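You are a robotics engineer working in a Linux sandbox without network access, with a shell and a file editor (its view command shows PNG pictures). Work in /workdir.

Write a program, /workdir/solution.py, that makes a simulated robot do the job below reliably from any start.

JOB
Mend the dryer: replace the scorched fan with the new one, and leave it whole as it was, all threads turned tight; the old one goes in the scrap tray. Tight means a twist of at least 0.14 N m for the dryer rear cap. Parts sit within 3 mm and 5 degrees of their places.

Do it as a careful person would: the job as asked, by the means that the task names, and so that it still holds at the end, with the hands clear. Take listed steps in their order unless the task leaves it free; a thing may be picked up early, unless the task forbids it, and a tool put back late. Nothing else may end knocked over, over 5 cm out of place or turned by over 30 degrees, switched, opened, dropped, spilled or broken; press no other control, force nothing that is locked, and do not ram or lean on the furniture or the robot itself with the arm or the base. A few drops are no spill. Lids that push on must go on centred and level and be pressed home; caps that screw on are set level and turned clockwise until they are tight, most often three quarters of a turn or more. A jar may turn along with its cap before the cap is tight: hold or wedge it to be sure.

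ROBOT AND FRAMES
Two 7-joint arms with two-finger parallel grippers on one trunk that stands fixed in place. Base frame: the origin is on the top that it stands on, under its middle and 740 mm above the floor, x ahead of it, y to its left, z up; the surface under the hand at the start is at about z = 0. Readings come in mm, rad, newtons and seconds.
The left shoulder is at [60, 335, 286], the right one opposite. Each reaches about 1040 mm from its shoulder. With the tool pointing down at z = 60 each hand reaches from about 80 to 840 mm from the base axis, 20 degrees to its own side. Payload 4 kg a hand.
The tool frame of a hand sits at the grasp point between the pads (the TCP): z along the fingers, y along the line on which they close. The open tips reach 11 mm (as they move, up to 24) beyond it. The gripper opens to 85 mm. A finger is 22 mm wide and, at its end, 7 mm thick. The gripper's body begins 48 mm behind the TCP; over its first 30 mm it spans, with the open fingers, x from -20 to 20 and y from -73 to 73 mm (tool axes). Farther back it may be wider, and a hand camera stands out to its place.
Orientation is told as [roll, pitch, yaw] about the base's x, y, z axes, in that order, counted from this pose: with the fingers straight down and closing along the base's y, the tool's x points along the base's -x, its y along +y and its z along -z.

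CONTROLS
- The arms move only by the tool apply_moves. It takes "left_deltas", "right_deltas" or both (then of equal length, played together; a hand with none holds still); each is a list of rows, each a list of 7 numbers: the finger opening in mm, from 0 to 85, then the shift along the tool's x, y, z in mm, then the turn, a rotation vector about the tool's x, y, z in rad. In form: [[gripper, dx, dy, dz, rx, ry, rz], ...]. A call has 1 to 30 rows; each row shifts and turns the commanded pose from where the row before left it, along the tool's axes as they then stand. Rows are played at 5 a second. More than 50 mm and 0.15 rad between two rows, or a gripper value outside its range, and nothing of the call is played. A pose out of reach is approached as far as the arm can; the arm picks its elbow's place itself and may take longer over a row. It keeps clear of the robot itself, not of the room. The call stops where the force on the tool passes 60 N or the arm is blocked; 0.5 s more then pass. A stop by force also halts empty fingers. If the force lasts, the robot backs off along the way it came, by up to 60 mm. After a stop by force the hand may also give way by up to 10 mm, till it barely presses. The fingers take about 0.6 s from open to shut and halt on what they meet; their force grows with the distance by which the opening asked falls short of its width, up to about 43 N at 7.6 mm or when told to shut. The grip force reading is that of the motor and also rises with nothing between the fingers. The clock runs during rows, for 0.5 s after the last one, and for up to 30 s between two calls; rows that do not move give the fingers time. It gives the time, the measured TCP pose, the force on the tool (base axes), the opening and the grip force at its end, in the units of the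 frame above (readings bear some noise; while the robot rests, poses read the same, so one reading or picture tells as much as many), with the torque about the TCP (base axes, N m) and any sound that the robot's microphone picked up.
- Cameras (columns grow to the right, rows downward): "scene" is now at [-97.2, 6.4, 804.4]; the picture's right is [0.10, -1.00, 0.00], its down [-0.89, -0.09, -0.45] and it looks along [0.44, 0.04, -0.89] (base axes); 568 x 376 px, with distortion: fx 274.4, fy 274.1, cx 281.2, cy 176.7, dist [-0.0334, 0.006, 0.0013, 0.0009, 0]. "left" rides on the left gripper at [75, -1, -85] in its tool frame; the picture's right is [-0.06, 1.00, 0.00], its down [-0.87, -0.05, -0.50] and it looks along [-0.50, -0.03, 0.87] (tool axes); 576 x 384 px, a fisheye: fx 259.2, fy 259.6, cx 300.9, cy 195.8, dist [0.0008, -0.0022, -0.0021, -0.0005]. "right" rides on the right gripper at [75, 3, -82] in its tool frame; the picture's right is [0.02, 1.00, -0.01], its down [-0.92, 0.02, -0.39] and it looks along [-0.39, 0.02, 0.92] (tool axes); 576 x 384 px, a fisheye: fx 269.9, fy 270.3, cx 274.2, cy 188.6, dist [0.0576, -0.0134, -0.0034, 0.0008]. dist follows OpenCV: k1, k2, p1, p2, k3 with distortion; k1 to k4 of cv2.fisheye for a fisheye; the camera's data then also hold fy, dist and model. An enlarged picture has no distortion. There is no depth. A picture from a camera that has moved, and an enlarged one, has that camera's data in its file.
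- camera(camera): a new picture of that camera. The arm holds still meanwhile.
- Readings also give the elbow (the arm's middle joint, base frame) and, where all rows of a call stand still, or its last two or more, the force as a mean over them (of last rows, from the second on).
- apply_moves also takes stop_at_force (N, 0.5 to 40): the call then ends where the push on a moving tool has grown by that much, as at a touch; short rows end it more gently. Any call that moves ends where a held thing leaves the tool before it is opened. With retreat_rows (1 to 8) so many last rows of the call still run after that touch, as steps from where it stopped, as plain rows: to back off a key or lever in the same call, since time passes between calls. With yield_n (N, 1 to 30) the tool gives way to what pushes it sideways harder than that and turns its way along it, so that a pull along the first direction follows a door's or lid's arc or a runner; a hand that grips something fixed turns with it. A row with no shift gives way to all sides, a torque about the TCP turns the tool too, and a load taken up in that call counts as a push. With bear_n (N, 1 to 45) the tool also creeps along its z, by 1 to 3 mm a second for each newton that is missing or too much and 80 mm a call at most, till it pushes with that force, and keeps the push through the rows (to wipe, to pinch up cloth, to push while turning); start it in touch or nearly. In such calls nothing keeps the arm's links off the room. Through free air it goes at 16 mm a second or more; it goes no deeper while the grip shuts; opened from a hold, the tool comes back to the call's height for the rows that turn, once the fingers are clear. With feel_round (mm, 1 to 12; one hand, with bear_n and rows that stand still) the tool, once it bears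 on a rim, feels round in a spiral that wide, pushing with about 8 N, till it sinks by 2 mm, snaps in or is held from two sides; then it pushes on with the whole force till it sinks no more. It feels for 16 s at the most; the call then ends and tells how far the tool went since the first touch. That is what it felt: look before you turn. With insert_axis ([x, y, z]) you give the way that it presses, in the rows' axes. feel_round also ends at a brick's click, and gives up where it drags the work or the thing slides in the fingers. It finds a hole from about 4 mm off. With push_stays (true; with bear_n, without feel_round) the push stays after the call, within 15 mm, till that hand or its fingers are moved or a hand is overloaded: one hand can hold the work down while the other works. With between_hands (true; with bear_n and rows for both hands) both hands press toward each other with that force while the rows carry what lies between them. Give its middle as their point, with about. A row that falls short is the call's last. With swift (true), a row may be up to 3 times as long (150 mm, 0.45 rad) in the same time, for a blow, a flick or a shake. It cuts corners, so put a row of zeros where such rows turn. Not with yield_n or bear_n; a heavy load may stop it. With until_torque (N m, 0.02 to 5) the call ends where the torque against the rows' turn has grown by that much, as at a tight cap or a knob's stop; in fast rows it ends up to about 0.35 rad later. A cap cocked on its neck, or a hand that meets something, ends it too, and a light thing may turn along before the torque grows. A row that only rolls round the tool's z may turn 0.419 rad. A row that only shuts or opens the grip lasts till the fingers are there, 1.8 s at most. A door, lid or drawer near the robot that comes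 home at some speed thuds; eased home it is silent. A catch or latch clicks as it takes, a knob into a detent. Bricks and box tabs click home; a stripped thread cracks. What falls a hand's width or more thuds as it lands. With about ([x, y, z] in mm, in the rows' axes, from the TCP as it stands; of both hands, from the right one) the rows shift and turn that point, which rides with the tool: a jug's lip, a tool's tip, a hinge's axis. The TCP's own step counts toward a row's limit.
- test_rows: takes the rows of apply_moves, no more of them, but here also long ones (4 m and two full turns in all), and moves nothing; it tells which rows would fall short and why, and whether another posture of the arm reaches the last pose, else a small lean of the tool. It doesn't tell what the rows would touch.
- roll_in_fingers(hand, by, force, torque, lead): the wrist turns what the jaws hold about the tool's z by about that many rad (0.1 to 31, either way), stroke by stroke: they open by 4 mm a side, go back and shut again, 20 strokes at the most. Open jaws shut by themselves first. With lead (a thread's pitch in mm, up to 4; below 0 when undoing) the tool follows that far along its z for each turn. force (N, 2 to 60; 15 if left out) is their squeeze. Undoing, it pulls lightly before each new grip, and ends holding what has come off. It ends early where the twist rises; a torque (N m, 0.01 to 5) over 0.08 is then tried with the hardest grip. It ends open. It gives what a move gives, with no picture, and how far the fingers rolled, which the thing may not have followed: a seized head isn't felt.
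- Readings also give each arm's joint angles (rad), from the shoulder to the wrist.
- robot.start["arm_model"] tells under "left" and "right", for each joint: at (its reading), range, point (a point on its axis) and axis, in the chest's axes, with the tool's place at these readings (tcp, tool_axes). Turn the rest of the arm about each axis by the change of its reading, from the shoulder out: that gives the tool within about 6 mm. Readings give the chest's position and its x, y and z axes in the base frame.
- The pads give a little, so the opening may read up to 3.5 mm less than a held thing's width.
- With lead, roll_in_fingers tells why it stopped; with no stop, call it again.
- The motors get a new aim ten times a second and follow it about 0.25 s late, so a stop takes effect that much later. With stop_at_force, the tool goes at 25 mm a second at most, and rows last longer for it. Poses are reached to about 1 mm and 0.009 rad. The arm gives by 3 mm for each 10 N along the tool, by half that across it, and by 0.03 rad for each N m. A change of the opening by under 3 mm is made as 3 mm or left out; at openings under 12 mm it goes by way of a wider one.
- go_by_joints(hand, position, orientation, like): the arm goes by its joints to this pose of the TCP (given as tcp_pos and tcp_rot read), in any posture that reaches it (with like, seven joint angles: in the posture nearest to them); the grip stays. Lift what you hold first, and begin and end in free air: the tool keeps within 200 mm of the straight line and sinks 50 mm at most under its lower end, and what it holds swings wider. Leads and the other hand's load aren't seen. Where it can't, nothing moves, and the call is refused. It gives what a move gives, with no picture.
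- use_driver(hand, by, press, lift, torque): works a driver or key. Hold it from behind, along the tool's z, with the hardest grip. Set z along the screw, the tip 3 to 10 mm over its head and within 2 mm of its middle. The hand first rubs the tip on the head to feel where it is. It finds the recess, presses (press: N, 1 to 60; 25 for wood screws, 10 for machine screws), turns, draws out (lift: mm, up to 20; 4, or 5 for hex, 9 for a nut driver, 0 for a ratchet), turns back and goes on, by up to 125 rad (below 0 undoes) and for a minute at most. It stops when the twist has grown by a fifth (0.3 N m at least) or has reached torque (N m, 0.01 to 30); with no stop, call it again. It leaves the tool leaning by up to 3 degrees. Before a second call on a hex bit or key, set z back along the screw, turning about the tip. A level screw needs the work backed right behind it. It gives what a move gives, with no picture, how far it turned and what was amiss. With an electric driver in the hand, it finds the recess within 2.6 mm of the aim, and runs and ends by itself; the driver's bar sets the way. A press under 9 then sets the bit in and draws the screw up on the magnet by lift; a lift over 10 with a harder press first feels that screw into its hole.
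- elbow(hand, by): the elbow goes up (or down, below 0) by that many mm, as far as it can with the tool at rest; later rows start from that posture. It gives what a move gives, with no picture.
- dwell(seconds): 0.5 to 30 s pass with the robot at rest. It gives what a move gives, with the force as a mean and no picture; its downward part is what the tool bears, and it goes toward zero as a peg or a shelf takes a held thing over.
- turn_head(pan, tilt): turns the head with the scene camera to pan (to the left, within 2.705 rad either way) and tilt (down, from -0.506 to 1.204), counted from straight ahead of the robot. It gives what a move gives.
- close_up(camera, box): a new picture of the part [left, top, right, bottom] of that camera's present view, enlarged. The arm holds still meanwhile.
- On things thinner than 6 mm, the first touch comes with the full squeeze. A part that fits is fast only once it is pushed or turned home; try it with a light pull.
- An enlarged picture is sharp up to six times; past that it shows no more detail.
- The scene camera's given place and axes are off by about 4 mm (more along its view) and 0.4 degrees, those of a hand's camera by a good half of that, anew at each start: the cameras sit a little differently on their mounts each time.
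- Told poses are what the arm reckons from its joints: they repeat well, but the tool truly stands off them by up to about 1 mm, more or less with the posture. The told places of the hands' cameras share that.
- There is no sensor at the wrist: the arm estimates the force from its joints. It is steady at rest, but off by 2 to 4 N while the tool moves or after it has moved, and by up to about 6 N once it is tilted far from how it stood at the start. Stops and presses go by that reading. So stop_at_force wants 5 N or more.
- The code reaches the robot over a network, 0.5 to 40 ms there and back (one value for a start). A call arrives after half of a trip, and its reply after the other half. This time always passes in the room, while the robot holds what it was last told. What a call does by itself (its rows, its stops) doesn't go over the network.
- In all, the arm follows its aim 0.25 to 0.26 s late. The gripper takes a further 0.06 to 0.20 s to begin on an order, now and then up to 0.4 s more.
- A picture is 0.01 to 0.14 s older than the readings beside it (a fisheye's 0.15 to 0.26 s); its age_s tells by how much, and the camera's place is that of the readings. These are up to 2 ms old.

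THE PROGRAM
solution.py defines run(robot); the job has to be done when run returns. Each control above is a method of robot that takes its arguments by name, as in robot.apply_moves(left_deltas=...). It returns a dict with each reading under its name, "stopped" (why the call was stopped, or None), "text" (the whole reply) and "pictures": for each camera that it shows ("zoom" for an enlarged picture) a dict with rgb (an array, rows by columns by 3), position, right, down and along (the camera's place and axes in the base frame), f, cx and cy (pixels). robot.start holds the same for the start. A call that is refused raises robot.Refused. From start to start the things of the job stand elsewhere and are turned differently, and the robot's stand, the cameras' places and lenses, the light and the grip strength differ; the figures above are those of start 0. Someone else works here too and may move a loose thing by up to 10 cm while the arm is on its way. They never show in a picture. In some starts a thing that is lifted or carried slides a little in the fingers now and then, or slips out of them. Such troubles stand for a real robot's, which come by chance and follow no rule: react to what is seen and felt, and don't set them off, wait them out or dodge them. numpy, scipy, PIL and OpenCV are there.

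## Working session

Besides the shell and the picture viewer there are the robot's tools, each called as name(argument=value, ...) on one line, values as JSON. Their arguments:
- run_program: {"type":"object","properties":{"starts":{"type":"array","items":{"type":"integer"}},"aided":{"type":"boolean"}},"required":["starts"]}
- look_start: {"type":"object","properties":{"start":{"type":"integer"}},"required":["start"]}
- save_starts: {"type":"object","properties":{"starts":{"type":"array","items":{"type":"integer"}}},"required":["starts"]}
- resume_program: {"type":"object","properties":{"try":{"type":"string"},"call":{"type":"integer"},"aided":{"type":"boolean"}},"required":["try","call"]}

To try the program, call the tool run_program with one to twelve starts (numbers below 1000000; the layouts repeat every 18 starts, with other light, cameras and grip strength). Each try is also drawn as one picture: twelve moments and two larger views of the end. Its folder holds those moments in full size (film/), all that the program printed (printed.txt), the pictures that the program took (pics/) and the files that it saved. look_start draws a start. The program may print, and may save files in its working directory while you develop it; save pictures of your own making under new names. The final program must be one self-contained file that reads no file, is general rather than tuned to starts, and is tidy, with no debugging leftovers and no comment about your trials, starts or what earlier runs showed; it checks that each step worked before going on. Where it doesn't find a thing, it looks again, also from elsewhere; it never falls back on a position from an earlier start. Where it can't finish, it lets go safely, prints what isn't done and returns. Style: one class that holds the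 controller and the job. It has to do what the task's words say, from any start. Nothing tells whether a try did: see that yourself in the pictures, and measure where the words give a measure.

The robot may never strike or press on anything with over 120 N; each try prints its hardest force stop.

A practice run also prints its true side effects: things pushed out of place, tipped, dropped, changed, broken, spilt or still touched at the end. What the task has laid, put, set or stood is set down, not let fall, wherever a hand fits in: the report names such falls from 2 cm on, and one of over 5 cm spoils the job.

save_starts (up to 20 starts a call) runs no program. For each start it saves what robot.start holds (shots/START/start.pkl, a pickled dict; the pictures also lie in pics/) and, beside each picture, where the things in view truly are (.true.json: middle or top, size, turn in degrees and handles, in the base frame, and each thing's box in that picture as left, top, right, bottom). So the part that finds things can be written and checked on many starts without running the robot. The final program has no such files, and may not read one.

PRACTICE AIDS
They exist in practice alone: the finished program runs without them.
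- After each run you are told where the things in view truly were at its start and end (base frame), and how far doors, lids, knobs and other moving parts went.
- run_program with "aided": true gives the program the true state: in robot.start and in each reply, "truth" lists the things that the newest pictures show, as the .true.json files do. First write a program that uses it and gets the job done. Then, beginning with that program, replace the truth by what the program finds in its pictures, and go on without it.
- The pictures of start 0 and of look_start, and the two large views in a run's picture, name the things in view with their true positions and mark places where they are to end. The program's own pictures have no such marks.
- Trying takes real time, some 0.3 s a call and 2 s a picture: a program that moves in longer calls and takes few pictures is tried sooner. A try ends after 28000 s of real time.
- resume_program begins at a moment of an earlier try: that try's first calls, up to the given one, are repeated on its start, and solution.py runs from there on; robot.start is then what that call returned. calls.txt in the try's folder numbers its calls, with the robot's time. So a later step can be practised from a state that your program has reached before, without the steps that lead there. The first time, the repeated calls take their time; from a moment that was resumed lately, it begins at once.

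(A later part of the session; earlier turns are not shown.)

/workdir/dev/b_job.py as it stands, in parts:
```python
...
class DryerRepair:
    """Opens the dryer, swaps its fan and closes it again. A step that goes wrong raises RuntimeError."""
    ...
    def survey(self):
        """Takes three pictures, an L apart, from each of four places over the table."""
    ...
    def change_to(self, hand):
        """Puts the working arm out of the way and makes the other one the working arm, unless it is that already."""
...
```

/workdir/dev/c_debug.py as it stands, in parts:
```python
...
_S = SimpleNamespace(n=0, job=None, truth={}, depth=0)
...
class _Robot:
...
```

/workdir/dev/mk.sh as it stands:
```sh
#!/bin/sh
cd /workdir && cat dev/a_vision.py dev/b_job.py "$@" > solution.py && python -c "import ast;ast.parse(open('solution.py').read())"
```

```bash
cd /workdir && cat dev/a_vision.py; cat dev/lg.sh; cat dev/ed.py
```

```text
"""Replace the scorched fan of a hair dryer that stands nose down in its stand.

The right arm does the job by its own camera and its sense of force; the left one steps in
where it lacks the room or the strength. Lengths are in mm and angles in rad.
A pose is [x, y, z, yaw, lean x, lean y]; a part's place is its top and its axis.
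"""
import heapq
from itertools import product
from operator import attrgetter
from types import SimpleNamespace

import cv2
import numpy as np
from scipy import ndimage
from scipy.optimize import least_squares
from scipy.signal import fftconvolve
from scipy.spatial import cKDTree
from scipy.spatial.transform import Rotation

UP = np.array([0.0, 0.0, 1.0])
DOWN = np.diag([-1.0, 1.0, -1.0])  # the tool's axes at no roll, pitch or yaw
SHOULDER = {'left': np.array([60.0, 330.0, 286.0]), 'right': np.array([60.0, -330.0, 286.0])}
MAST = np.array([-120.0, 0.0, 100.0])  # the foot of the head's mast
UPPER_ARM, FOREARM, HAND = 421, 314, 309
WRIST_NEAR, WRIST_FAR = 285, 700  # how near to its shoulder and how far from it a wrist may go
LEANS = np.radians(np.arange(-40, 61, 10))  # the leans at which a hand can grip on the table
LOOKOUT = 380  # the height from which a hand surveys the table
CELL = 2.5  # the pitch of the table's map
SQUEEZE = 15  # how far under a part's width the fingers are sent


def unit(vectors):
    return vectors / np.maximum(np.linalg.norm(vectors, axis=-1, keepdims=True), 1e-9)


def level(angles):
    """The level unit vectors of these bearings."""
    return np.stack([np.cos(angles), np.sin(angles), np.zeros_like(angles)], -1)


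def lattice(xs, ys, zs):
    return np.stack(np.meshgrid(xs, ys, zs, indexing='ij'), -1).astype(float)


def fingertip(opening):
    """How far the tips reach beyond the TCP at this opening."""
    return 24.4 - 13.4 * (opening / 85) ** 2


def pixels(view, points):
    """Where points of the base frame appear in a view."""
    p = (points - view.origin) @ view.axes
    if view.bend is None:
        scale = 1 / np.maximum(p[..., 2], 1e-3)
    else:
        off = np.hypot(p[..., 0], p[..., 1]) + 1e-9
        angle = np.arctan2(off, p[..., 2])
        scale = angle * np.polyval(view.bend, np.minimum(angle, 1.4) ** 2) / off
    return (p[..., :2] * scale[..., None] * view.focal + view.middle).astype(np.float32)


def rays(view, where):
    """The directions in the base frame in which these pixels look."""
    p = (where - view.middle) / view.focal
    off = np.linalg.norm(p, axis=-1, keepdims=True) + 1e-9
    angle = np.arctan(off)
    if view.bend is not None:
        for _ in range(10):
            angle = off / np.polyval(view.bend, np.minimum(angle, 1.4) ** 2)
    return np.concatenate([p / off * np.sin(angle), np.cos(angle)], -1) @ view.axes.T


def sample(view, image, points):
    """The image at a two-dimensional array of points; zero outside the picture."""
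    return cv2.remap(image, pixels(view, points), None, cv2.INTER_LINEAR)


def trimmed(view, trim):
    """The view with its camera's place corrected by a shift and a turn in the tool's axes."""
    turn = view.tool @ Rotation.from_rotvec(trim[3:]).as_matrix() @ view.tool.T
    return SimpleNamespace(**{**vars(view), 'origin': view.origin + view.tool @ trim[:3], 'axes': turn @ view.axes})


def make_view(picture, tcp, tool, opening, trim):
    """A hand-camera picture; clear marks the pixels that show neither the fingers nor the lens's rim."""
    view = SimpleNamespace(
        rgb=np.asarray(picture['rgb'], np.float32), tcp=tcp, tool=tool, edges={},
        origin=np.asarray(picture['position'], float),
        axes=np.stack([picture[key] for key in ('right', 'down', 'along')], 1),
        focal=np.array([picture['f'], picture.get('fy', picture['f'])]),
        middle=np.array([picture['cx'], picture['cy']]),
        bend=[*picture['dist'][::-1], 1] if picture.get('model') == 'fisheye' else None)
    view.clear = np.ones(view.rgb.shape[:2], np.uint8)
    pad, tip = opening / 2, fingertip(opening)
    for xs, ys, zs in (((-12, 12), (pad - 0.5, pad + 9), (tip + 1, tip - 40)),
                       ((-15, 15), (pad + 5, pad + 16), (tip - 17, tip - 40)),
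                       ((-20, 20), (pad + 2, pad + 35), (tip - 36, -50)),
                       ((-30, 30), (0, 75), (-52, -66))):
        for side in (-1, 1):
            corners = tcp + lattice(xs, side * np.array(ys), zs).reshape(-1, 3) @ tool.T
            outline = np.int32(np.clip(pixels(view, corners), -20000, 20000))
            cv2.fillConvexPoly(view.clear, cv2.convexHull(outline), 0)
    if view.bend is not None:
        dark, _ = ndimage.label(cv2.blur(view.rgb.max(2), (5, 5)) < 12)
        view.clear[np.isin(dark, [k for k in dark[[0, 0, -1, -1], [0, -1, 0, -1]] if k])] = 0
        view.clear = cv2.erode(view.clear, np.ones((17, 17), np.uint8))
    return trimmed(view, trim)


def edge_map(view, blur):
    """Thin edges as vectors of their doubled angle, spread over blur pixels."""
    if 0 not in view.edges:
        down, right = np.gradient(np.log(cv2.GaussianBlur(view.rgb, (0, 0), 1.2) + 10), axis=(0, 1))
        slope = np.sqrt(((right + 1j * down) ** 2).mean(2))
        floor = 2.5 * np.median(np.abs(slope)) + 0.002
        ridge = cv2.Canny(np.int16(slope.real * 1e4), np.int16(slope.imag * 1e4),
                          floor * 1e4, floor * 1.6e4, L2gradient=True)
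        field = -(ridge > 0).astype(float) * slope ** 2 / (np.abs(slope) ** 2 + floor ** 2)
        view.edges[0] = np.dstack([field.real, field.imag]).astype(np.float32)
    if blur not in view.edges:
        spread = cv2.GaussianBlur(view.edges[0], (0, 0), blur) * np.float32(blur * 2.5)
        view.edges[blur] = spread / np.maximum(1, np.linalg.norm(spread, axis=2, keepdims=True) / 1.1)
    return view.edges[blur]


def contour(part, eye, tops, axes):
    """Points on a part's circles and flanks, their directions and whether the eye sees them."""
    height = ((eye - tops) * axes).sum(1, keepdims=True)
    across = eye - tops - height * axes + 1e-6
    away = np.linalg.norm(across, axis=1, keepdims=True)
    near = (across / away)[:, None]
    side = np.cross(axes[:, None], near)
    points, directions, seen = [], [], []
    for radius, depth, facing, is_rim in part.circles:
        angles = np.linspace(-np.pi, np.pi, int(10 + radius), endpoint=False)[:, None]
        points.append((tops - depth * axes)[:, None] + radius * (near * np.cos(angles) + side * np.sin(angles)))
        directions.append(side * np.cos(angles) - near * np.sin(angles))
        faces_eye = facing * (height + depth) > (0 if is_rim else 0.25) * away
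        seen.append(faces_eye | is_rim & (away * np.cos(angles.T) > radius))
    for radius, first, last in part.flanks:
        depths = np.arange(first, last, 3.0)[:, None]
        cos = np.minimum(radius / away, 1)[:, None]
        for sign in (-1, 1):
            outwards = near * cos + sign * side * np.sqrt(1 - cos ** 2)
            points.append(tops[:, None] - depths * axes[:, None] + radius * outwards)
            directions.append(np.broadcast_to(axes[:, None], points[-1].shape))
            seen.append(np.broadcast_to(away > 1.5 * radius, points[-1].shape[:2]))
    return [np.concatenate(each, 1) for each in (points, directions, seen)]


def support(part, views, tops, axes, slack):
    """For each place: how many contour points lie within slack of an edge, and how many are in sight."""
    hits, counts = np.zeros(len(tops)), np.zeros(len(tops))
    for view in views:
        blur = max(1.0, round(2 * slack * view.focal[0] / np.linalg.norm(tops.mean(0) - view.origin)) / 2)
        for first in range(0, len(tops), 2000):
            batch = slice(first, first + 2000)
            points, directions, seen = contour(part, view.origin, tops[batch], axes[batch])
            where = pixels(view, points)
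            x, y = np.moveaxis(unit(pixels(view, points + 0.5 * directions) - where), 2, 0)
            edge = cv2.remap(edge_map(view, blur), where, None, cv2.INTER_LINEAR)
            seen = seen * cv2.remap(view.clear, where, None, cv2.INTER_NEAREST)
            hits[batch] += (seen * np.maximum(0, edge[..., 0] * (x * x - y * y) + edge[..., 1] * 2 * x * y)).sum(1)
            counts[batch] += seen.sum(1)
    return hits, counts


def fit(part, views, tops, axes, shifts, turns=(), slack=1.5, tries=3):
    """The best of the seeded places, refined along the given shifts of the top and turns of the axis."""
    def merit(tops, axes, slack):
        hits, counts = support(part, views, tops, axes, slack)
        return hits - 0.4 * counts

    axes = np.broadcast_to(axes, tops.shape)
    shifts, turns = np.reshape(shifts, (-1, 3)), np.reshape(turns, (-1, 3))
    merits, random, best = merit(tops, axes, slack), np.random.default_rng(0), None
    for _ in range(min(tries, len(tops))):
        top, axis = tops[merits.argmax()], axes[merits.argmax()]
        merits[(np.linalg.norm(tops - top, axis=1) < 3 * slack) & (axes @ axis > 0.9)] = -np.inf
        mean, spread = np.zeros(len(shifts) + len(turns)), np.eye(len(shifts) + len(turns))
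        for width in np.geomspace(slack, 0.2, 12):
            steps = np.vstack([mean, random.multivariate_normal(mean, spread, 30 * len(mean))])
            new_axes = unit(axis + np.cross(steps[:, len(shifts):] @ turns, axis))
            new_tops = top + steps[:, :len(shifts)] @ shifts + (new_axes - axis) * part.height / 2
            elite = steps[np.argsort(-merit(new_tops, new_axes, width))[:len(steps) // 7]]
            spread = 0.4 * spread + 0.6 * (elite - mean).T @ (elite - mean) / len(elite)
            mean = elite.mean(0)
        (hits,), (count,) = support(part, views, new_tops[:1], new_axes[:1], 0.35)
        if best is None or hits - 0.4 * count > best.merit:
            best = SimpleNamespace(top=new_tops[0], axis=new_axes[0], merit=hits - 0.4 * count,
                                   share=hits / max(count, 25 * len(views)))
    return best


def make_parts(size):
    """The cap, the filter and the two fans of a dryer of this relative size.

    A circle is (radius, depth under the top, the way its face looks, whether it is an outer rim),
    a flank is (radius, from depth, to depth), and the hull lists the circles that a part can rest on.
    """
    def part(name, colour, circles, flanks, hull, fallen=np.pi / 2):
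        return SimpleNamespace(
            name=name, is_fan='fan' in name, colour=np.array(colour), fallen=fallen,
            circles=[(r * size, d * size, facing, rim) for r, d, facing, rim in circles],
            flanks=size * np.array(flanks), hull=size * np.array(hull), radius=size * hull[-1][0],
            height=size * hull[-1][1], seat=None, place=None, on_dryer=name != 'new fan')

    rings = [(4.83 + 5.84 * i + side, 0, 1, False) for i in range(4) for side in (-1.03, 1.03)]
    cap = rings + [(28.4, 1.8, 1, True), (28.4, 41.8, -1, True), (26, 41.8, -1, False)]
    cup = [(22.95, 0.3, 1, True), (23.55, 5.8, 0, True), (23.55, 29, -1, True), (21, 29, -1, False)]
    fan = [(2.55, 0, 1, False), (6.7, 0, 1, False), (19.8, 18.6, 1, False)]
    fan += [(r, 19.4, -1, False) for r in (2.7, 6.7, 19.8)]
    fan_hull = [(6.8, 0), (19.8, 9), (19.8, 19.4)]
    return [part('cap', [(0, 0.6), (0.75, 1.35), (0.7, 1.55)], cap, [(28.6, 4, 41)], [(28.6, 0), (28.6, 41.8)]),
            part('filter', [(0.2, 1.5), (0, 0.85), (0, 0.55)], cup, [(23.5, 2, 28)], [(23.5, 0), (23.5, 29.2)]),
            part('old fan', [(0.06, 0.65), (1.3, 2.3), (1.6, 3.2)], fan, [], fan_hull, 2.6),
            part('new fan', [(0.3, 1.9), (0.88, 1.25), (0.88, 1.4)], fan, [], fan_hull, 2.6)]


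def middle(part, place):
    return place.top - place.axis * part.height / 2


def has_colour(part, view, place):
    """Whether the view shows roughly the part's hue at this place."""
    patch = middle(part, place) + lattice(*[np.linspace(-0.4, 0.4, 9) * part.radius] * 2, [0])[:, :, 0] @ view.axes.T
    r, g, b = np.median(sample(view, view.rgb, patch), axis=(0, 1)) + 4
    return all(low / 1.3 < ratio < high * 1.3 for ratio, (low, high) in zip((r / g, r / b), part.colour[1:]))


def shows(view, part, place):
    """Whether the view shows the part's contour and hue at this place."""
    (hits,), (count,) = support(part, [view], place.top[None], place.axis[None], 0.5)
    return hits > 0.6 * max(count, 25) and has_colour(part, view, place)


def drop(part, axis):
    """How far a part's lowest point lies under its top."""
    rise = axis[..., 2:]
    return (part.hull[:, 0] * np.sqrt(np.maximum(0, 1 - rise ** 2)) + part.hull[:, 1] * rise).max(-1)


def fit_lying(part, views, near, floor):
    """The place of a part on a floor, about where the last view sees the point near.

    It stands, is upside down or has fallen over, unless a lean against something fits clearly better.
    """
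    def fit_tilted(tilts, headings=1, turns=()):
        axes = np.vstack([np.sin(tilt) * level(np.arange(headings) * 2 * np.pi / headings) + np.cos(tilt) * UP
                          for tilt in tilts])
        tops = near + axes * part.height / 2
        tops += np.outer(floor + drop(part, axes) - tops[:, 2], ray / ray[2])
        return fit(part, views, (tops + offsets).reshape(-1, 3), np.tile(axes, (len(offsets), 1)), shifts, turns)

    ray = near - views[-1].origin
    offsets = lattice(np.arange(-20, 21, 2.5), np.arange(-20, 21, 2.5), [0]).reshape(-1, 1, 3)
    shifts = np.diag([1, 1, 1 if len(views) > 1 else 0.2])
    fallen = [fit_tilted([tilt], 20, 0.08 * UP) for tilt in {np.pi / 2, part.fallen}]
    best = max(fit_tilted([0]), fit_tilted([np.pi]), *fallen, key=attrgetter('merit'))
    if 0.2 < best.share < 0.8:
        leaning = max(fit(part, views, best.top[None], best.axis, shifts, 0.06 * np.eye(3)),
                      fit_tilted(np.radians([20, 40, 65, 115, 140, 160]), 14, 0.1 * np.eye(3)), key=attrgetter('merit'))
        if leaning.share > max(0.55, best.share + 0.15) and leaning.axis @ best.axis < 0.993:
            best = leaning
    if len(views) > 1:
        best = fit(part, views[-1:], best.top[None], best.axis, 0.5 * views[-1].axes.T[:2], slack=0.7)
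    return best


def fit_held(part, view, top, axis):
    """The place of a held part that was last seen at this one: it may have slid between the pads, or pivoted."""
    ways = view.tool.T[::2]
    best = fit(part, [view], top[None], axis, ways, slack=0.8)
    if best.share < 0.75:
        seeds = top + lattice(range(-18, 19), [0], range(-16, 21)).reshape(-1, 3) @ view.tool.T
        for turns in ((), 0.05 * view.tool[:, 1]):
            place = fit(part, [view], seeds, axis, ways, turns, slack=0.6, tries=6)
            if place.share > max(0.45, best.share + 0.12):
                best = place
    return best


def disc(radius):
    return cv2.getStructuringElement(cv2.MORPH_ELLIPSE, (2 * int(radius) + 1,) * 2)


def plan_grid(height, cell=CELL):
    """The cells of the work area's map, as points at one height."""
    return lattice(np.arange(-250, 750, cell), np.arange(-550, 600, cell), [height])[:, :, 0]


def relief(view, others):
    """Points on the edges that a view shows, placed by sweeping their depth against the other views."""
    def detail(view):
        image = np.log(cv2.GaussianBlur(view.rgb, (0, 0), 0.8) + 25)
        return image - cv2.GaussianBlur(image, (0, 0), 4)

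    def patch_sum(image):
        return cv2.blur(cv2.transform(image, np.ones((1, 3))), (9, 9))[rows, columns]

    own, images = detail(view), [detail(other) for other in others]
    rows, columns = np.nonzero(cv2.Canny(np.uint8(np.clip(own * 128 + 128, 0, 255)), 25, 45) & view.clear)
    height, width = view.clear.shape
    coarse = rays(view, np.stack(np.meshgrid(np.arange(width // 4), np.arange(height // 4)), -1) * 4 + 1.5)
    depths = 1 / np.linspace(1 / 900, 1 / 150, 140)
    cost = np.zeros((len(depths), len(rows)))
    for i, depth in enumerate(depths):
        for other, image in zip(others, images):
            where = cv2.resize(pixels(other, view.origin + coarse * depth), (width, height))
            seen = cv2.remap(image, where, None, cv2.INTER_LINEAR)
            cost[i] += patch_sum((seen - own) ** 2) / patch_sum(seen ** 2 + own ** 2) / len(others)
    points = view.origin + rays(view, np.stack([columns, rows], -1)) * depths[cost.argmin(0), None]
    points = points[cost.min(0) < 0.12]
    return points[cKDTree(points).query(points, 10)[0][:, -1] < 15]


def bare(view):
    """The pixels that show the bare table: the largest even stretch of the picture."""
    image = np.log(cv2.GaussianBlur(view.rgb, (0, 0), 1.2) + 25)
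    even = (np.hypot(*np.gradient(image, axis=(0, 1))).mean(2) < 0.016) & view.clear
    labels, _ = ndimage.label(cv2.erode(even, disc(3)))
    return cv2.dilate(np.uint8(labels == np.bincount(labels.ravel(), minlength=2)[1:].argmax() + 1), disc(3))


def thin_out(cloud, pitch):
    return cloud[np.unique(cloud // pitch, axis=0, return_index=True)[1]]


def find_wall(cloud):
    """The upright plane with many points on it and none behind: its normal towards the robot and its offset."""
    cloud = thin_out(cloud[np.abs(cloud[:, 1]) < 500], 25)
    normals, offsets = -level(np.radians(np.arange(-75, 76))), np.arange(-1200, -300, 5)
    counts = np.array([np.histogram(cloud @ normal, offsets)[0] for normal in normals])
    behind = counts.cumsum(1)
    score = behind[:, 7:] - 3 * behind[:, :-7]
    best, first = np.unravel_index(score.argmax(), score.shape)
    return normals[best], offsets[first + 5]


def find_rings(view):
    """The ray to the middle of the cap's concentric rings, if the view shows them."""
    grid = plan_grid(190, 1)
    along_x, along_y = np.gradient(np.log(sample(view, view.rgb.mean(2), grid) + 10))
    slope = (along_x + 1j * along_y) * sample(view, view.clear, grid)
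    spokes = np.add.outer(np.arange(-22, 23), 1j * np.arange(-22, 23))
    kernel = disc(22) * np.exp(-2j * np.angle(spokes)) / disc(22).sum()
    score = fftconvolve(slope ** 2 / (np.abs(slope) ** 2 + 0.03 ** 2), kernel, 'same').real
    return unit(grid.reshape(-1, 3)[score.argmax()] - view.origin) if score.max() > 0.45 else None


def agreeing(sights):
    """Those of the sights that point at the same thing as most do."""
    spots = np.array([view.origin + ray * (190 - view.origin[2]) / ray[2] for view, ray in sights])
    return [sight for sight, spot in zip(sights, spots) if np.linalg.norm(spot - np.median(spots, 0)) < 40]


def meeting_point(sights, height=None):
    """Where the rays of untrimmed views meet, and the trim of the camera that makes them meet best."""
    def misses(guess):
        turn = Rotation.from_rotvec(guess[6:] / 1000).as_matrix()
        gaps = [np.cross(guess[:3] - view.origin - view.tool @ guess[3:6], view.tool @ turn @ view.tool.T @ ray)
                for view, ray in sights]
        too_high = 0 if height is None else guess[2] - height
        return np.r_[np.ravel(gaps) / 0.25, guess[3:6] / 2.5, guess[6:] / 4, too_high / 0.2]

    best = least_squares(misses, np.zeros(9)).x
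    return best[:3], best[3:] / [1, 1, 1, 1000, 1000, 1000]


def is_red(image):
    r, g, b = np.moveaxis(image, 2, 0)
    return (r > 1.7 * g + 5) & (r > 1.2 * b)


def find_tray(views, table):
    """The red rectangle that all of these views agree on: its middle, its half sides and their axes."""
    grid = plan_grid(table + 20)
    red, other = False, False
    for view in views:
        seen, here = sample(view, view.clear, grid) > 0, is_red(sample(view, cv2.blur(view.rgb, (3, 3)), grid))
        red, other = red | seen & here, other | seen & ~here
    mask = cv2.morphologyEx(np.uint8(ndimage.binary_fill_holes(red & ~other)), cv2.MORPH_OPEN, disc(12 / CELL))
    for outline in cv2.findContours(mask, cv2.RETR_EXTERNAL, cv2.CHAIN_APPROX_NONE)[0]:
        outline = np.float32(grid[outline[:, 0, 1], outline[:, 0, 0], :2])
        centre, sides, turn = cv2.minAreaRect(outline)
        if 70 < min(sides) < 120 and 110 < max(sides) < 180 and cv2.contourArea(outline) > 0.8 * np.prod(sides):
            ways = level(np.radians([turn, turn + 90]))
            return SimpleNamespace(middle=np.r_[centre, table], half=np.array(sides) / 2, ways=ways)
    return None


def likely_spots(part, view, table, allowed):
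    """Where on the allowed cells the view shows a patch of the part's colour and size, likeliest first."""
    grid = plan_grid(table + part.height / 2)
    is_pale = part.colour[0, 0] > 0.25
    image = cv2.blur(view.rgb if is_pale else cv2.morphologyEx(view.rgb, cv2.MORPH_OPEN, disc(2)), (3, 3))
    r, g, b = np.moveaxis((image + 3) / np.median(view.rgb[bare(view) > 0] + 3, axis=0), 2, 0)
    colour = np.dstack([np.maximum(r, b), r / g, r / b])
    alike = ((colour > part.colour[:, 0]) & (colour < part.colour[:, 1])).all(2) & view.clear
    if is_pale:
        down, right = np.gradient(np.log(cv2.GaussianBlur(view.rgb.mean(2), (0, 0), 0.8) + 25))
        slope = right + 1j * down
        edges = cv2.erode(alike, disc(3)) * slope ** 2 / (np.abs(slope) ** 2 + 0.03 ** 2)
        blades = 3 * (ndimage.uniform_filter(np.abs(edges), 11) - np.abs(ndimage.uniform_filter(edges, 11)))
        alike = blades + 0.4 * (alike > bare(view))
    alike = sample(view, np.float32(alike), grid)
    inner, outer = disc(part.radius / CELL), disc(2 * part.radius / CELL)
    inside, around = cv2.filter2D(alike, -1, inner), cv2.filter2D(alike, -1, outer)
    score = allowed * (inside / inner.sum() - (around - inside) / (outer.sum() - inner.sum()))
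    spots = []
    while len(spots) < 4 and score.max() > 0.15:
        spots.append(grid.reshape(-1, 3)[score.argmax()])
        score[np.linalg.norm(grid - spots[-1], axis=2) < 2 * part.radius] = 0
    return spots
#!/bin/sh
# lg.sh run-dir pattern before after
grep -v "rest \[.*e-\?[0-9]* *\(held-err.*\)\?$" $1/log.txt | grep -B${3:-0} -A${4:-0} -E "$2" | sed -e 's/, /,/g' -e 's/np.float64//g' -e 's/(right hand): the//' -e 's/  */ /g' | cut -c1-${5:-170}
def edit(f,*pairs):
    f='/workdir/dev/'+f; s=open(f).read()
    for a,b in zip(pairs[::2],pairs[1::2]):
        if isinstance(a,tuple):
            i=s.index(a[0]); j=s.index(a[1],i+1); s=s[:i]+b+s[j:]
        else:
            assert s.count(a)==1,(s.count(a),a); s=s.replace(a,b)
    open(f,'w').write(s)
```

```bash
cd /workdir && ls runs/037_start107; cat runs/037_start107/printed.txt; cut -c1-300 runs/037_start107/calls.txt | head -30
```

```text
calls.txt
film
film.png
pics
printed.txt
solution.py
Trying to find the dryer and the tray: the arm fell short of where it was sent.
Trying to find the dryer and the tray: the arm fell short of where it was sent.
Trying to find the dryer and the tray: the arm fell short of where it was sent.
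Trying to find the dryer and the tray: the arm fell short of where it was sent.
Trying to find the dryer and the tray: the arm fell short of where it was sent.
Trying to find the dryer and the tray: the arm fell short of where it was sent.
Trying to find the dryer and the tray: the arm fell short of where it was sent.
Trying to find the dryer and the tray: the arm fell short of where it was sent.
Trying to find the dryer and the tray: the arm fell short of where it was sent.
Not done: find the dryer and the tray; take off the cap; take off the filter; put the scorched fan in the tray; press on the new fan; put back the filter; screw the cap on tight; make sure that the scorched fan is still in the tray.
1 1.2 s apply_moves
2 1.9 s apply_moves
3 9.2 s apply_moves
4 13.5 s apply_moves
5 14.2 s apply_moves
6 15.4 s apply_moves
7 16.1 s apply_moves
8 17.2 s apply_moves
9 18.0 s apply_moves
10 19.1 s apply_moves
11 19.9 s apply_moves
12 21.0 s apply_moves
13 21.7 s apply_moves
14 22.9 s apply_moves
15 23.6 s apply_moves
16 24.8 s apply_moves
17 25.5 s apply_moves
18 26.6 s apply_moves
19 27.4 s apply_moves
20 28.5 s apply_moves
21 29.2 s apply_moves
```

```bash
cd /workdir && cat > dev/p20.py <<'EOF'

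def run(robot):
    job = _S.job = DryerRepair(_Robot(robot))
    print({k: v for k, v in robot.start.items() if 'tcp' in k or 'joint' in k or 'elbow' in k})
    print([j['range'] for j in robot.start['arm_model']['right']['joints']] if isinstance(robot.start['arm_model']['right'], dict) and 'joints' in robot.start['arm_model']['right'] else robot.start['arm_model']['right'])
    try:
        job.change_to('right')
        job.survey()
    except RuntimeError as e:
        print(traceback.format_exc()[-600:]); print(job.now['text'])
EOF
dev/mk.sh dev/c_debug.py dev/p20.py
```

```text
(no output)
```

run_program(starts=[102,103,107], aided=true)

```text
start 102: the program ran to its end; ended at 11 s after 3 calls; force stops 0; side effects: none; picture: runs/038_start102/film.png
truly, at the start (base frame, mm): new fan middle [137.0, -53.0, 4.0], turned -143.0 degrees; dryer rear cap middle [167.0, 136.0, 168.0], turned -85.0 degrees; scrap tray top [148.0, -172.0, -3.0], turned -85.0 degrees; dryer repair leaflet middle [344.0, 407.0, 121.0], turned -99.0 degrees; comb nozzle box middle [472.0, -266.0, 48.0], turned -57.0 degrees
truly, at the end (base frame, mm): new fan middle [137.0, -53.0, 4.0], turned -143.0 degrees; dryer rear cap middle [167.0, 136.0, 168.0], turned -85.0 degrees; scrap tray top [148.0, -172.0, -3.0], turned -85.0 degrees; comb nozzle box middle [472.0, -266.0, 48.0], turned -57.0 degrees
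, 'right_tcp_pos': [366.1, -87.9, 391.5], 'right_tcp_rot': [0.0, -0.001, 0.0], 'right_joint angles': [0.635, 0.182, -0.04, 1.386, 0.007, 1.574, 2.468], 'right_elbow': [124.0, -290.1, 700.0]}
{'at': [0.6346, 0.18099, -0.03979, 1.38527, 0.00768, 1.57341, 2.46755], 'range': [[-3.05433, 3.05433], [-2.19911, 2.19911], [-3.05433, 3.05433], [0.03491, 2.53073], [-3.05433, 3.05433], [-2.04204, 2.04204], [-3.05433, 3.05433]], 'point': [[60.0, -330.0, -128.3], [63.2, -334.3, 0.0], [97.5, -317.0, 207.0], [124.0, -289.6, 414.0], [282.9, -154.6, 415.0], [365.6, -88.3, 415.5], [365.8, -88.1, 248.0]], 'axis': [[0.0, 0.0, 1.0], [-0.5928, 0.8053, 0.0], [-0.145, -0.1067, -0.9837], [-0.6238, 0.7815, 0.0071], [-0.7816, -0.6238, -0.0046], [-0.6238, 0.7816, -0.0005], [-0.0019, -0.0009, 1.0]], 'slides': [False, False, False, False, False, False, False], 'tcp': [366.1, -87.9, 106.0], 'tool_axes': [[-1.0, 0.0004, -0.0019], [0.0004, 1.0, 0.0009], [0.0019, 0.0009, -1.0]]}
~~~~~~~~~~~~~^^^^^^^^^
  File "solution.py", line 1222, in change_to
    self.swing(*((0, 200) if hand == 'left' else (2.1, 480)))
    ~~~~~~~~~~^^^^^^^^^^^^^^^^^^^^^^^^^^^^^^^^^^^^^^^^^^^^^^^
  File "solution.py", line 1214, in swing
    self.move([*arc, make_pose(foot + reach * level(bearing) + 430 * UP, bearing - np.pi)], 40, 0.13)
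    ~~~~~~~~~^^^^^^^^^^^^^^^^^^^^^^^^^^^^^^^^^^^^^^^^^^^^^^^^^^^^^^^^^^^^^^^^^^^^^^^^^^^^^^^^^^^^^^^^
  File "solution.py", line 1130, in move
    raise RuntimeError('the arm fell short of where it was sent')
RuntimeError: the arm fell short of where it was sent

time: 11.2
left_tcp_pos: [-63.7, 558.9, 429.4]
left_tcp_rot: [-0.003, 0.002, -1.101]
left_wrist_force: [0.2, 1.6, 1.6]
left_torque: [-0.21, -0.03, 0.15]
left_grip_width: 85.2
left_grasp_force: 0.0
left_joint angles: [-3.06, 0.771, -2.281, 1.564, 0.641, 2.051, -1.098]
left_elbow: [-230.1, 338.0, 591.1]
left hand out of reach, approached as far as the arm can: row 17 (row 17: joint 1, 6 at its end (1 is at the shoulder); short by 8.0 mm and 0.052 rad)
right_tcp_pos: [366.1, -87.8, 391.5]
right_tcp_rot: [0.0, -0.001, 0.0]
right_wrist_force: [0.0, 0.0, 0.0]
right_torque: [0.0, 0.01, -0.02]
right_grip_width: 85.2
right_grasp_force: 0.1
right_joint angles: [0.635, 0.182, -0.04, 1.386, 0.007, 1.573, 2.468]
right_elbow: [124.0, -288.9, 699.9]
left joints allow a turn about the tool's z of: [4.014, -1.92]
chest position: [-0.0, -0.2, 285.6]
chest axes: [[1.0, 0.0, 0.0], [0.0, 1.0, 0.0], [0.0, 0.0, 1.0]]
head pan, tilt: [-0.108, 1.145]

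start 103: the program ran to its end; ended at 11 s after 3 calls; force stops 0; side effects: none; picture: runs/038_start103/film.png
truly, at the start (base frame, mm): new fan middle [218.0, 108.0, 3.0], turned 32.0 degrees; dryer rear cap middle [312.0, 146.0, 164.0], turned 46.0 degrees; scrap tray top [222.0, -160.0, -3.0], turned -107.0 degrees; dryer repair leaflet middle [462.0, 441.0, 136.0], turned -82.0 degrees
truly, at the end (base frame, mm): new fan middle [218.0, 108.0, 3.0], turned 32.0 degrees; dryer rear cap middle [312.0, 146.0, 164.0], turned 46.0 degrees; scrap tray top [222.0, -160.0, -3.0], turned -107.0 degrees
9], 'right_tcp_pos': [357.7, -117.7, 451.8], 'right_tcp_rot': [0.0, 0.0, 0.0], 'right_joint angles': [0.572, 0.138, -0.054, 1.246, 0.007, 1.758, 2.519], 'right_elbow': [111.0, -304.1, 703.0]}
{'at': [0.57177, 0.13718, -0.0548, 1.24704, 0.00785, 1.75807, 2.51781], 'range': [[-3.05433, 3.05433], [-2.19911, 2.19911], [-3.05433, 3.05433], [0.03491, 2.53073], [-3.05433, 3.05433], [-2.04204, 2.04204], [-3.05433, 3.05433]], 'point': [[60.0, -330.0, -128.3], [62.9, -334.5, 0.0], [90.6, -324.3, 208.4], [111.0, -303.6, 416.9], [273.4, -178.6, 455.6], [357.8, -117.6, 475.3], [357.6, -117.6, 307.8]], 'axis': [[0.0, 0.0, 1.0], [-0.5411, 0.841, 0.0], [-0.115, -0.074, -0.9906], [-0.5859, 0.8103, 0.0075], [-0.7971, -0.5746, -0.1857], [-0.5848, 0.8112, -0.0002], [0.0003, 0.0004, 1.0]], 'slides': [False, False, False, False, False, False, False], 'tcp': [357.6, -117.6, 165.8], 'tool_axes': [[-1.0, -0.0008, 0.0003], [-0.0008, 1.0, -0.0004], [-0.0003, -0.0004, -1.0]]}
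~~~~~~~~~~~~~^^^^^^^^^
  File "solution.py", line 1222, in change_to
    self.swing(*((0, 200) if hand == 'left' else (2.1, 480)))
    ~~~~~~~~~~^^^^^^^^^^^^^^^^^^^^^^^^^^^^^^^^^^^^^^^^^^^^^^^
  File "solution.py", line 1214, in swing
    self.move([*arc, make_pose(foot + reach * level(bearing) + 430 * UP, bearing - np.pi)], 40, 0.13)
    ~~~~~~~~~^^^^^^^^^^^^^^^^^^^^^^^^^^^^^^^^^^^^^^^^^^^^^^^^^^^^^^^^^^^^^^^^^^^^^^^^^^^^^^^^^^^^^^^^
  File "solution.py", line 1130, in move
    raise RuntimeError('the arm fell short of where it was sent')
RuntimeError: the arm fell short of where it was sent

time: 11.3
left_tcp_pos: [-63.9, 558.8, 429.1]
left_tcp_rot: [0.004, -0.005, -1.101]
left_wrist_force: [1.2, -0.2, -0.1]
left_torque: [0.04, 0.31, 0.1]
left_grip_width: 85.2
left_grasp_force: 0.0
left_joint angles: [-3.061, 0.775, -2.278, 1.56, 0.637, 2.051, -1.094]
left_elbow: [-230.9, 337.0, 590.1]
left hand out of reach, approached as far as the arm can: row 17 (row 17: joint 1, 6 at its end (1 is at the shoulder); short by 8.0 mm and 0.052 rad)
right_tcp_pos: [357.7, -117.6, 451.7]
right_tcp_rot: [0.0, 0.0, 0.002]
right_wrist_force: [0.0, 0.0, 0.0]
right_torque: [0.01, 0.0, -0.03]
right_grip_width: 85.2
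right_grasp_force: 0.1
right_joint angles: [0.572, 0.138, -0.056, 1.248, 0.007, 1.758, 2.519]
right_elbow: [111.0, -304.1, 703.0]
left joints allow a turn about the tool's z of: [4.014, -1.92]
chest position: [0.1, -0.1, 285.9]
chest axes: [[1.0, 0.0, 0.0], [0.0, 1.0, 0.0], [0.0, 0.0, 1.0]]
head pan, tilt: [0.307, 1.0]

start 107: the program ran to its end; ended at 13 s after 4 calls; force stops 0; side effects: none; picture: runs/038_start107/film.png
truly, at the start (base frame, mm): new fan middle [271.0, 199.0, 7.0], turned 27.0 degrees; dryer rear cap middle [191.0, 93.0, 159.0], turned -77.0 degrees; scrap tray top [191.0, -235.0, 2.0], turned -88.0 degrees; dryer repair leaflet middle [292.0, 481.0, 126.0], turned -68.0 degrees; comb nozzle box middle [542.0, -280.0, 33.0], turned -146.0 degrees
truly, at the end (base frame, mm): new fan middle [271.0, 199.0, 7.0], turned 27.0 degrees; dryer rear cap middle [191.0, 93.0, 159.0], turned -77.0 degrees; scrap tray top [191.0, -235.0, 2.0], turned -88.0 degrees; comb nozzle box middle [542.0, -280.0, 33.0], turned -146.0 degrees
164.2, 443.0, 678.1], 'right_tcp_pos': [367.6, -80.3, 393.7], 'right_tcp_rot': [0.0, 0.0, 0.0], 'right_joint angles': [0.67, 0.195, -0.01, 1.36, 0.002, 1.587, 2.461], 'right_elbow': [128.0, -283.1, 699.0]}
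{'at': [0.67021, 0.19618, -0.011, 1.35961, 0.00209, 1.58598, 2.46074], 'range': [[-3.05433, 3.05433], [-2.19911, 2.19911], [-3.05433, 3.05433], [0.03491, 2.53073], [-3.05433, 3.05433], [-2.04204, 2.04204], [-3.05433, 3.05433]], 'point': [[60.0, -330.0, -128.3], [63.3, -334.2, 0.0], [99.4, -313.7, 206.4], [127.6, -283.3, 412.7], [285.5, -147.2, 415.9], [367.7, -80.3, 417.4], [367.5, -80.2, 250.0]], 'axis': [[0.0, 0.0, 1.0], [-0.6211, 0.7837, 0.0], [-0.1528, -0.1211, -0.9808], [-0.6295, 0.777, 0.0021], [-0.7769, -0.6294, -0.0149], [-0.6295, 0.777, 0.0], [0.0002, 0.0002, 1.0]], 'slides': [False, False, False, False, False, False, False], 'tcp': [367.5, -80.3, 107.9], 'tool_axes': [[-1.0, 0.0, 0.0002], [0.0, 1.0, -0.0002], [-0.0002, -0.0002, -1.0]]}
~~~~~~~~~~~~~^^^^^^^^^
  File "solution.py", line 1222, in change_to
    self.swing(*((0, 200) if hand == 'left' else (2.1, 480)))
    ~~~~~~~~~~^^^^^^^^^^^^^^^^^^^^^^^^^^^^^^^^^^^^^^^^^^^^^^^
  File "solution.py", line 1214, in swing
    self.move([*arc, make_pose(foot + reach * level(bearing) + 430 * UP, bearing - np.pi)], 40, 0.13)
    ~~~~~~~~~^^^^^^^^^^^^^^^^^^^^^^^^^^^^^^^^^^^^^^^^^^^^^^^^^^^^^^^^^^^^^^^^^^^^^^^^^^^^^^^^^^^^^^^^
  File "solution.py", line 1130, in move
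    raise RuntimeError('the arm fell short of where it was sent')
RuntimeError: the arm fell short of where it was sent

time: 13.5
left_tcp_pos: [-60.9, 557.2, 430.6]
left_tcp_rot: [-0.003, 0.002, -1.132]
left_wrist_force: [0.1, 1.2, 1.6]
left_torque: [-0.12, 0.18, -0.2]
left_grip_width: 85.1
left_grasp_force: 0.0
left_joint angles: [-3.061, 0.768, -2.288, 1.566, 0.634, 2.051, -1.075]
left_elbow: [-229.2, 337.1, 592.1]
left hand out of reach, approached as far as the arm can: row 19 (row 19: joint 1, 6 at its end (1 is at the shoulder); short by 11.0 mm and 0.087 rad)
right_tcp_pos: [367.6, -80.2, 393.6]
right_tcp_rot: [0.0, 0.0, 0.0]
right_wrist_force: [-0.2, 0.0, -0.1]
right_torque: [0.0, -0.01, 0.04]
right_grip_width: 85.1
right_grasp_force: 0.0
right_joint angles: [0.67, 0.197, -0.01, 1.36, 0.002, 1.587, 2.461]
right_elbow: [128.0, -283.1, 699.0]
left joints allow a turn about the tool's z of: [4.014, -1.92]
chest position: [-0.0, -0.0, 285.7]
chest axes: [[1.0, 0.0, 0.0], [0.0, 1.0, 0.0], [0.0, 0.0, 1.0]]
head pan, tilt: [0.229, 1.201]
```

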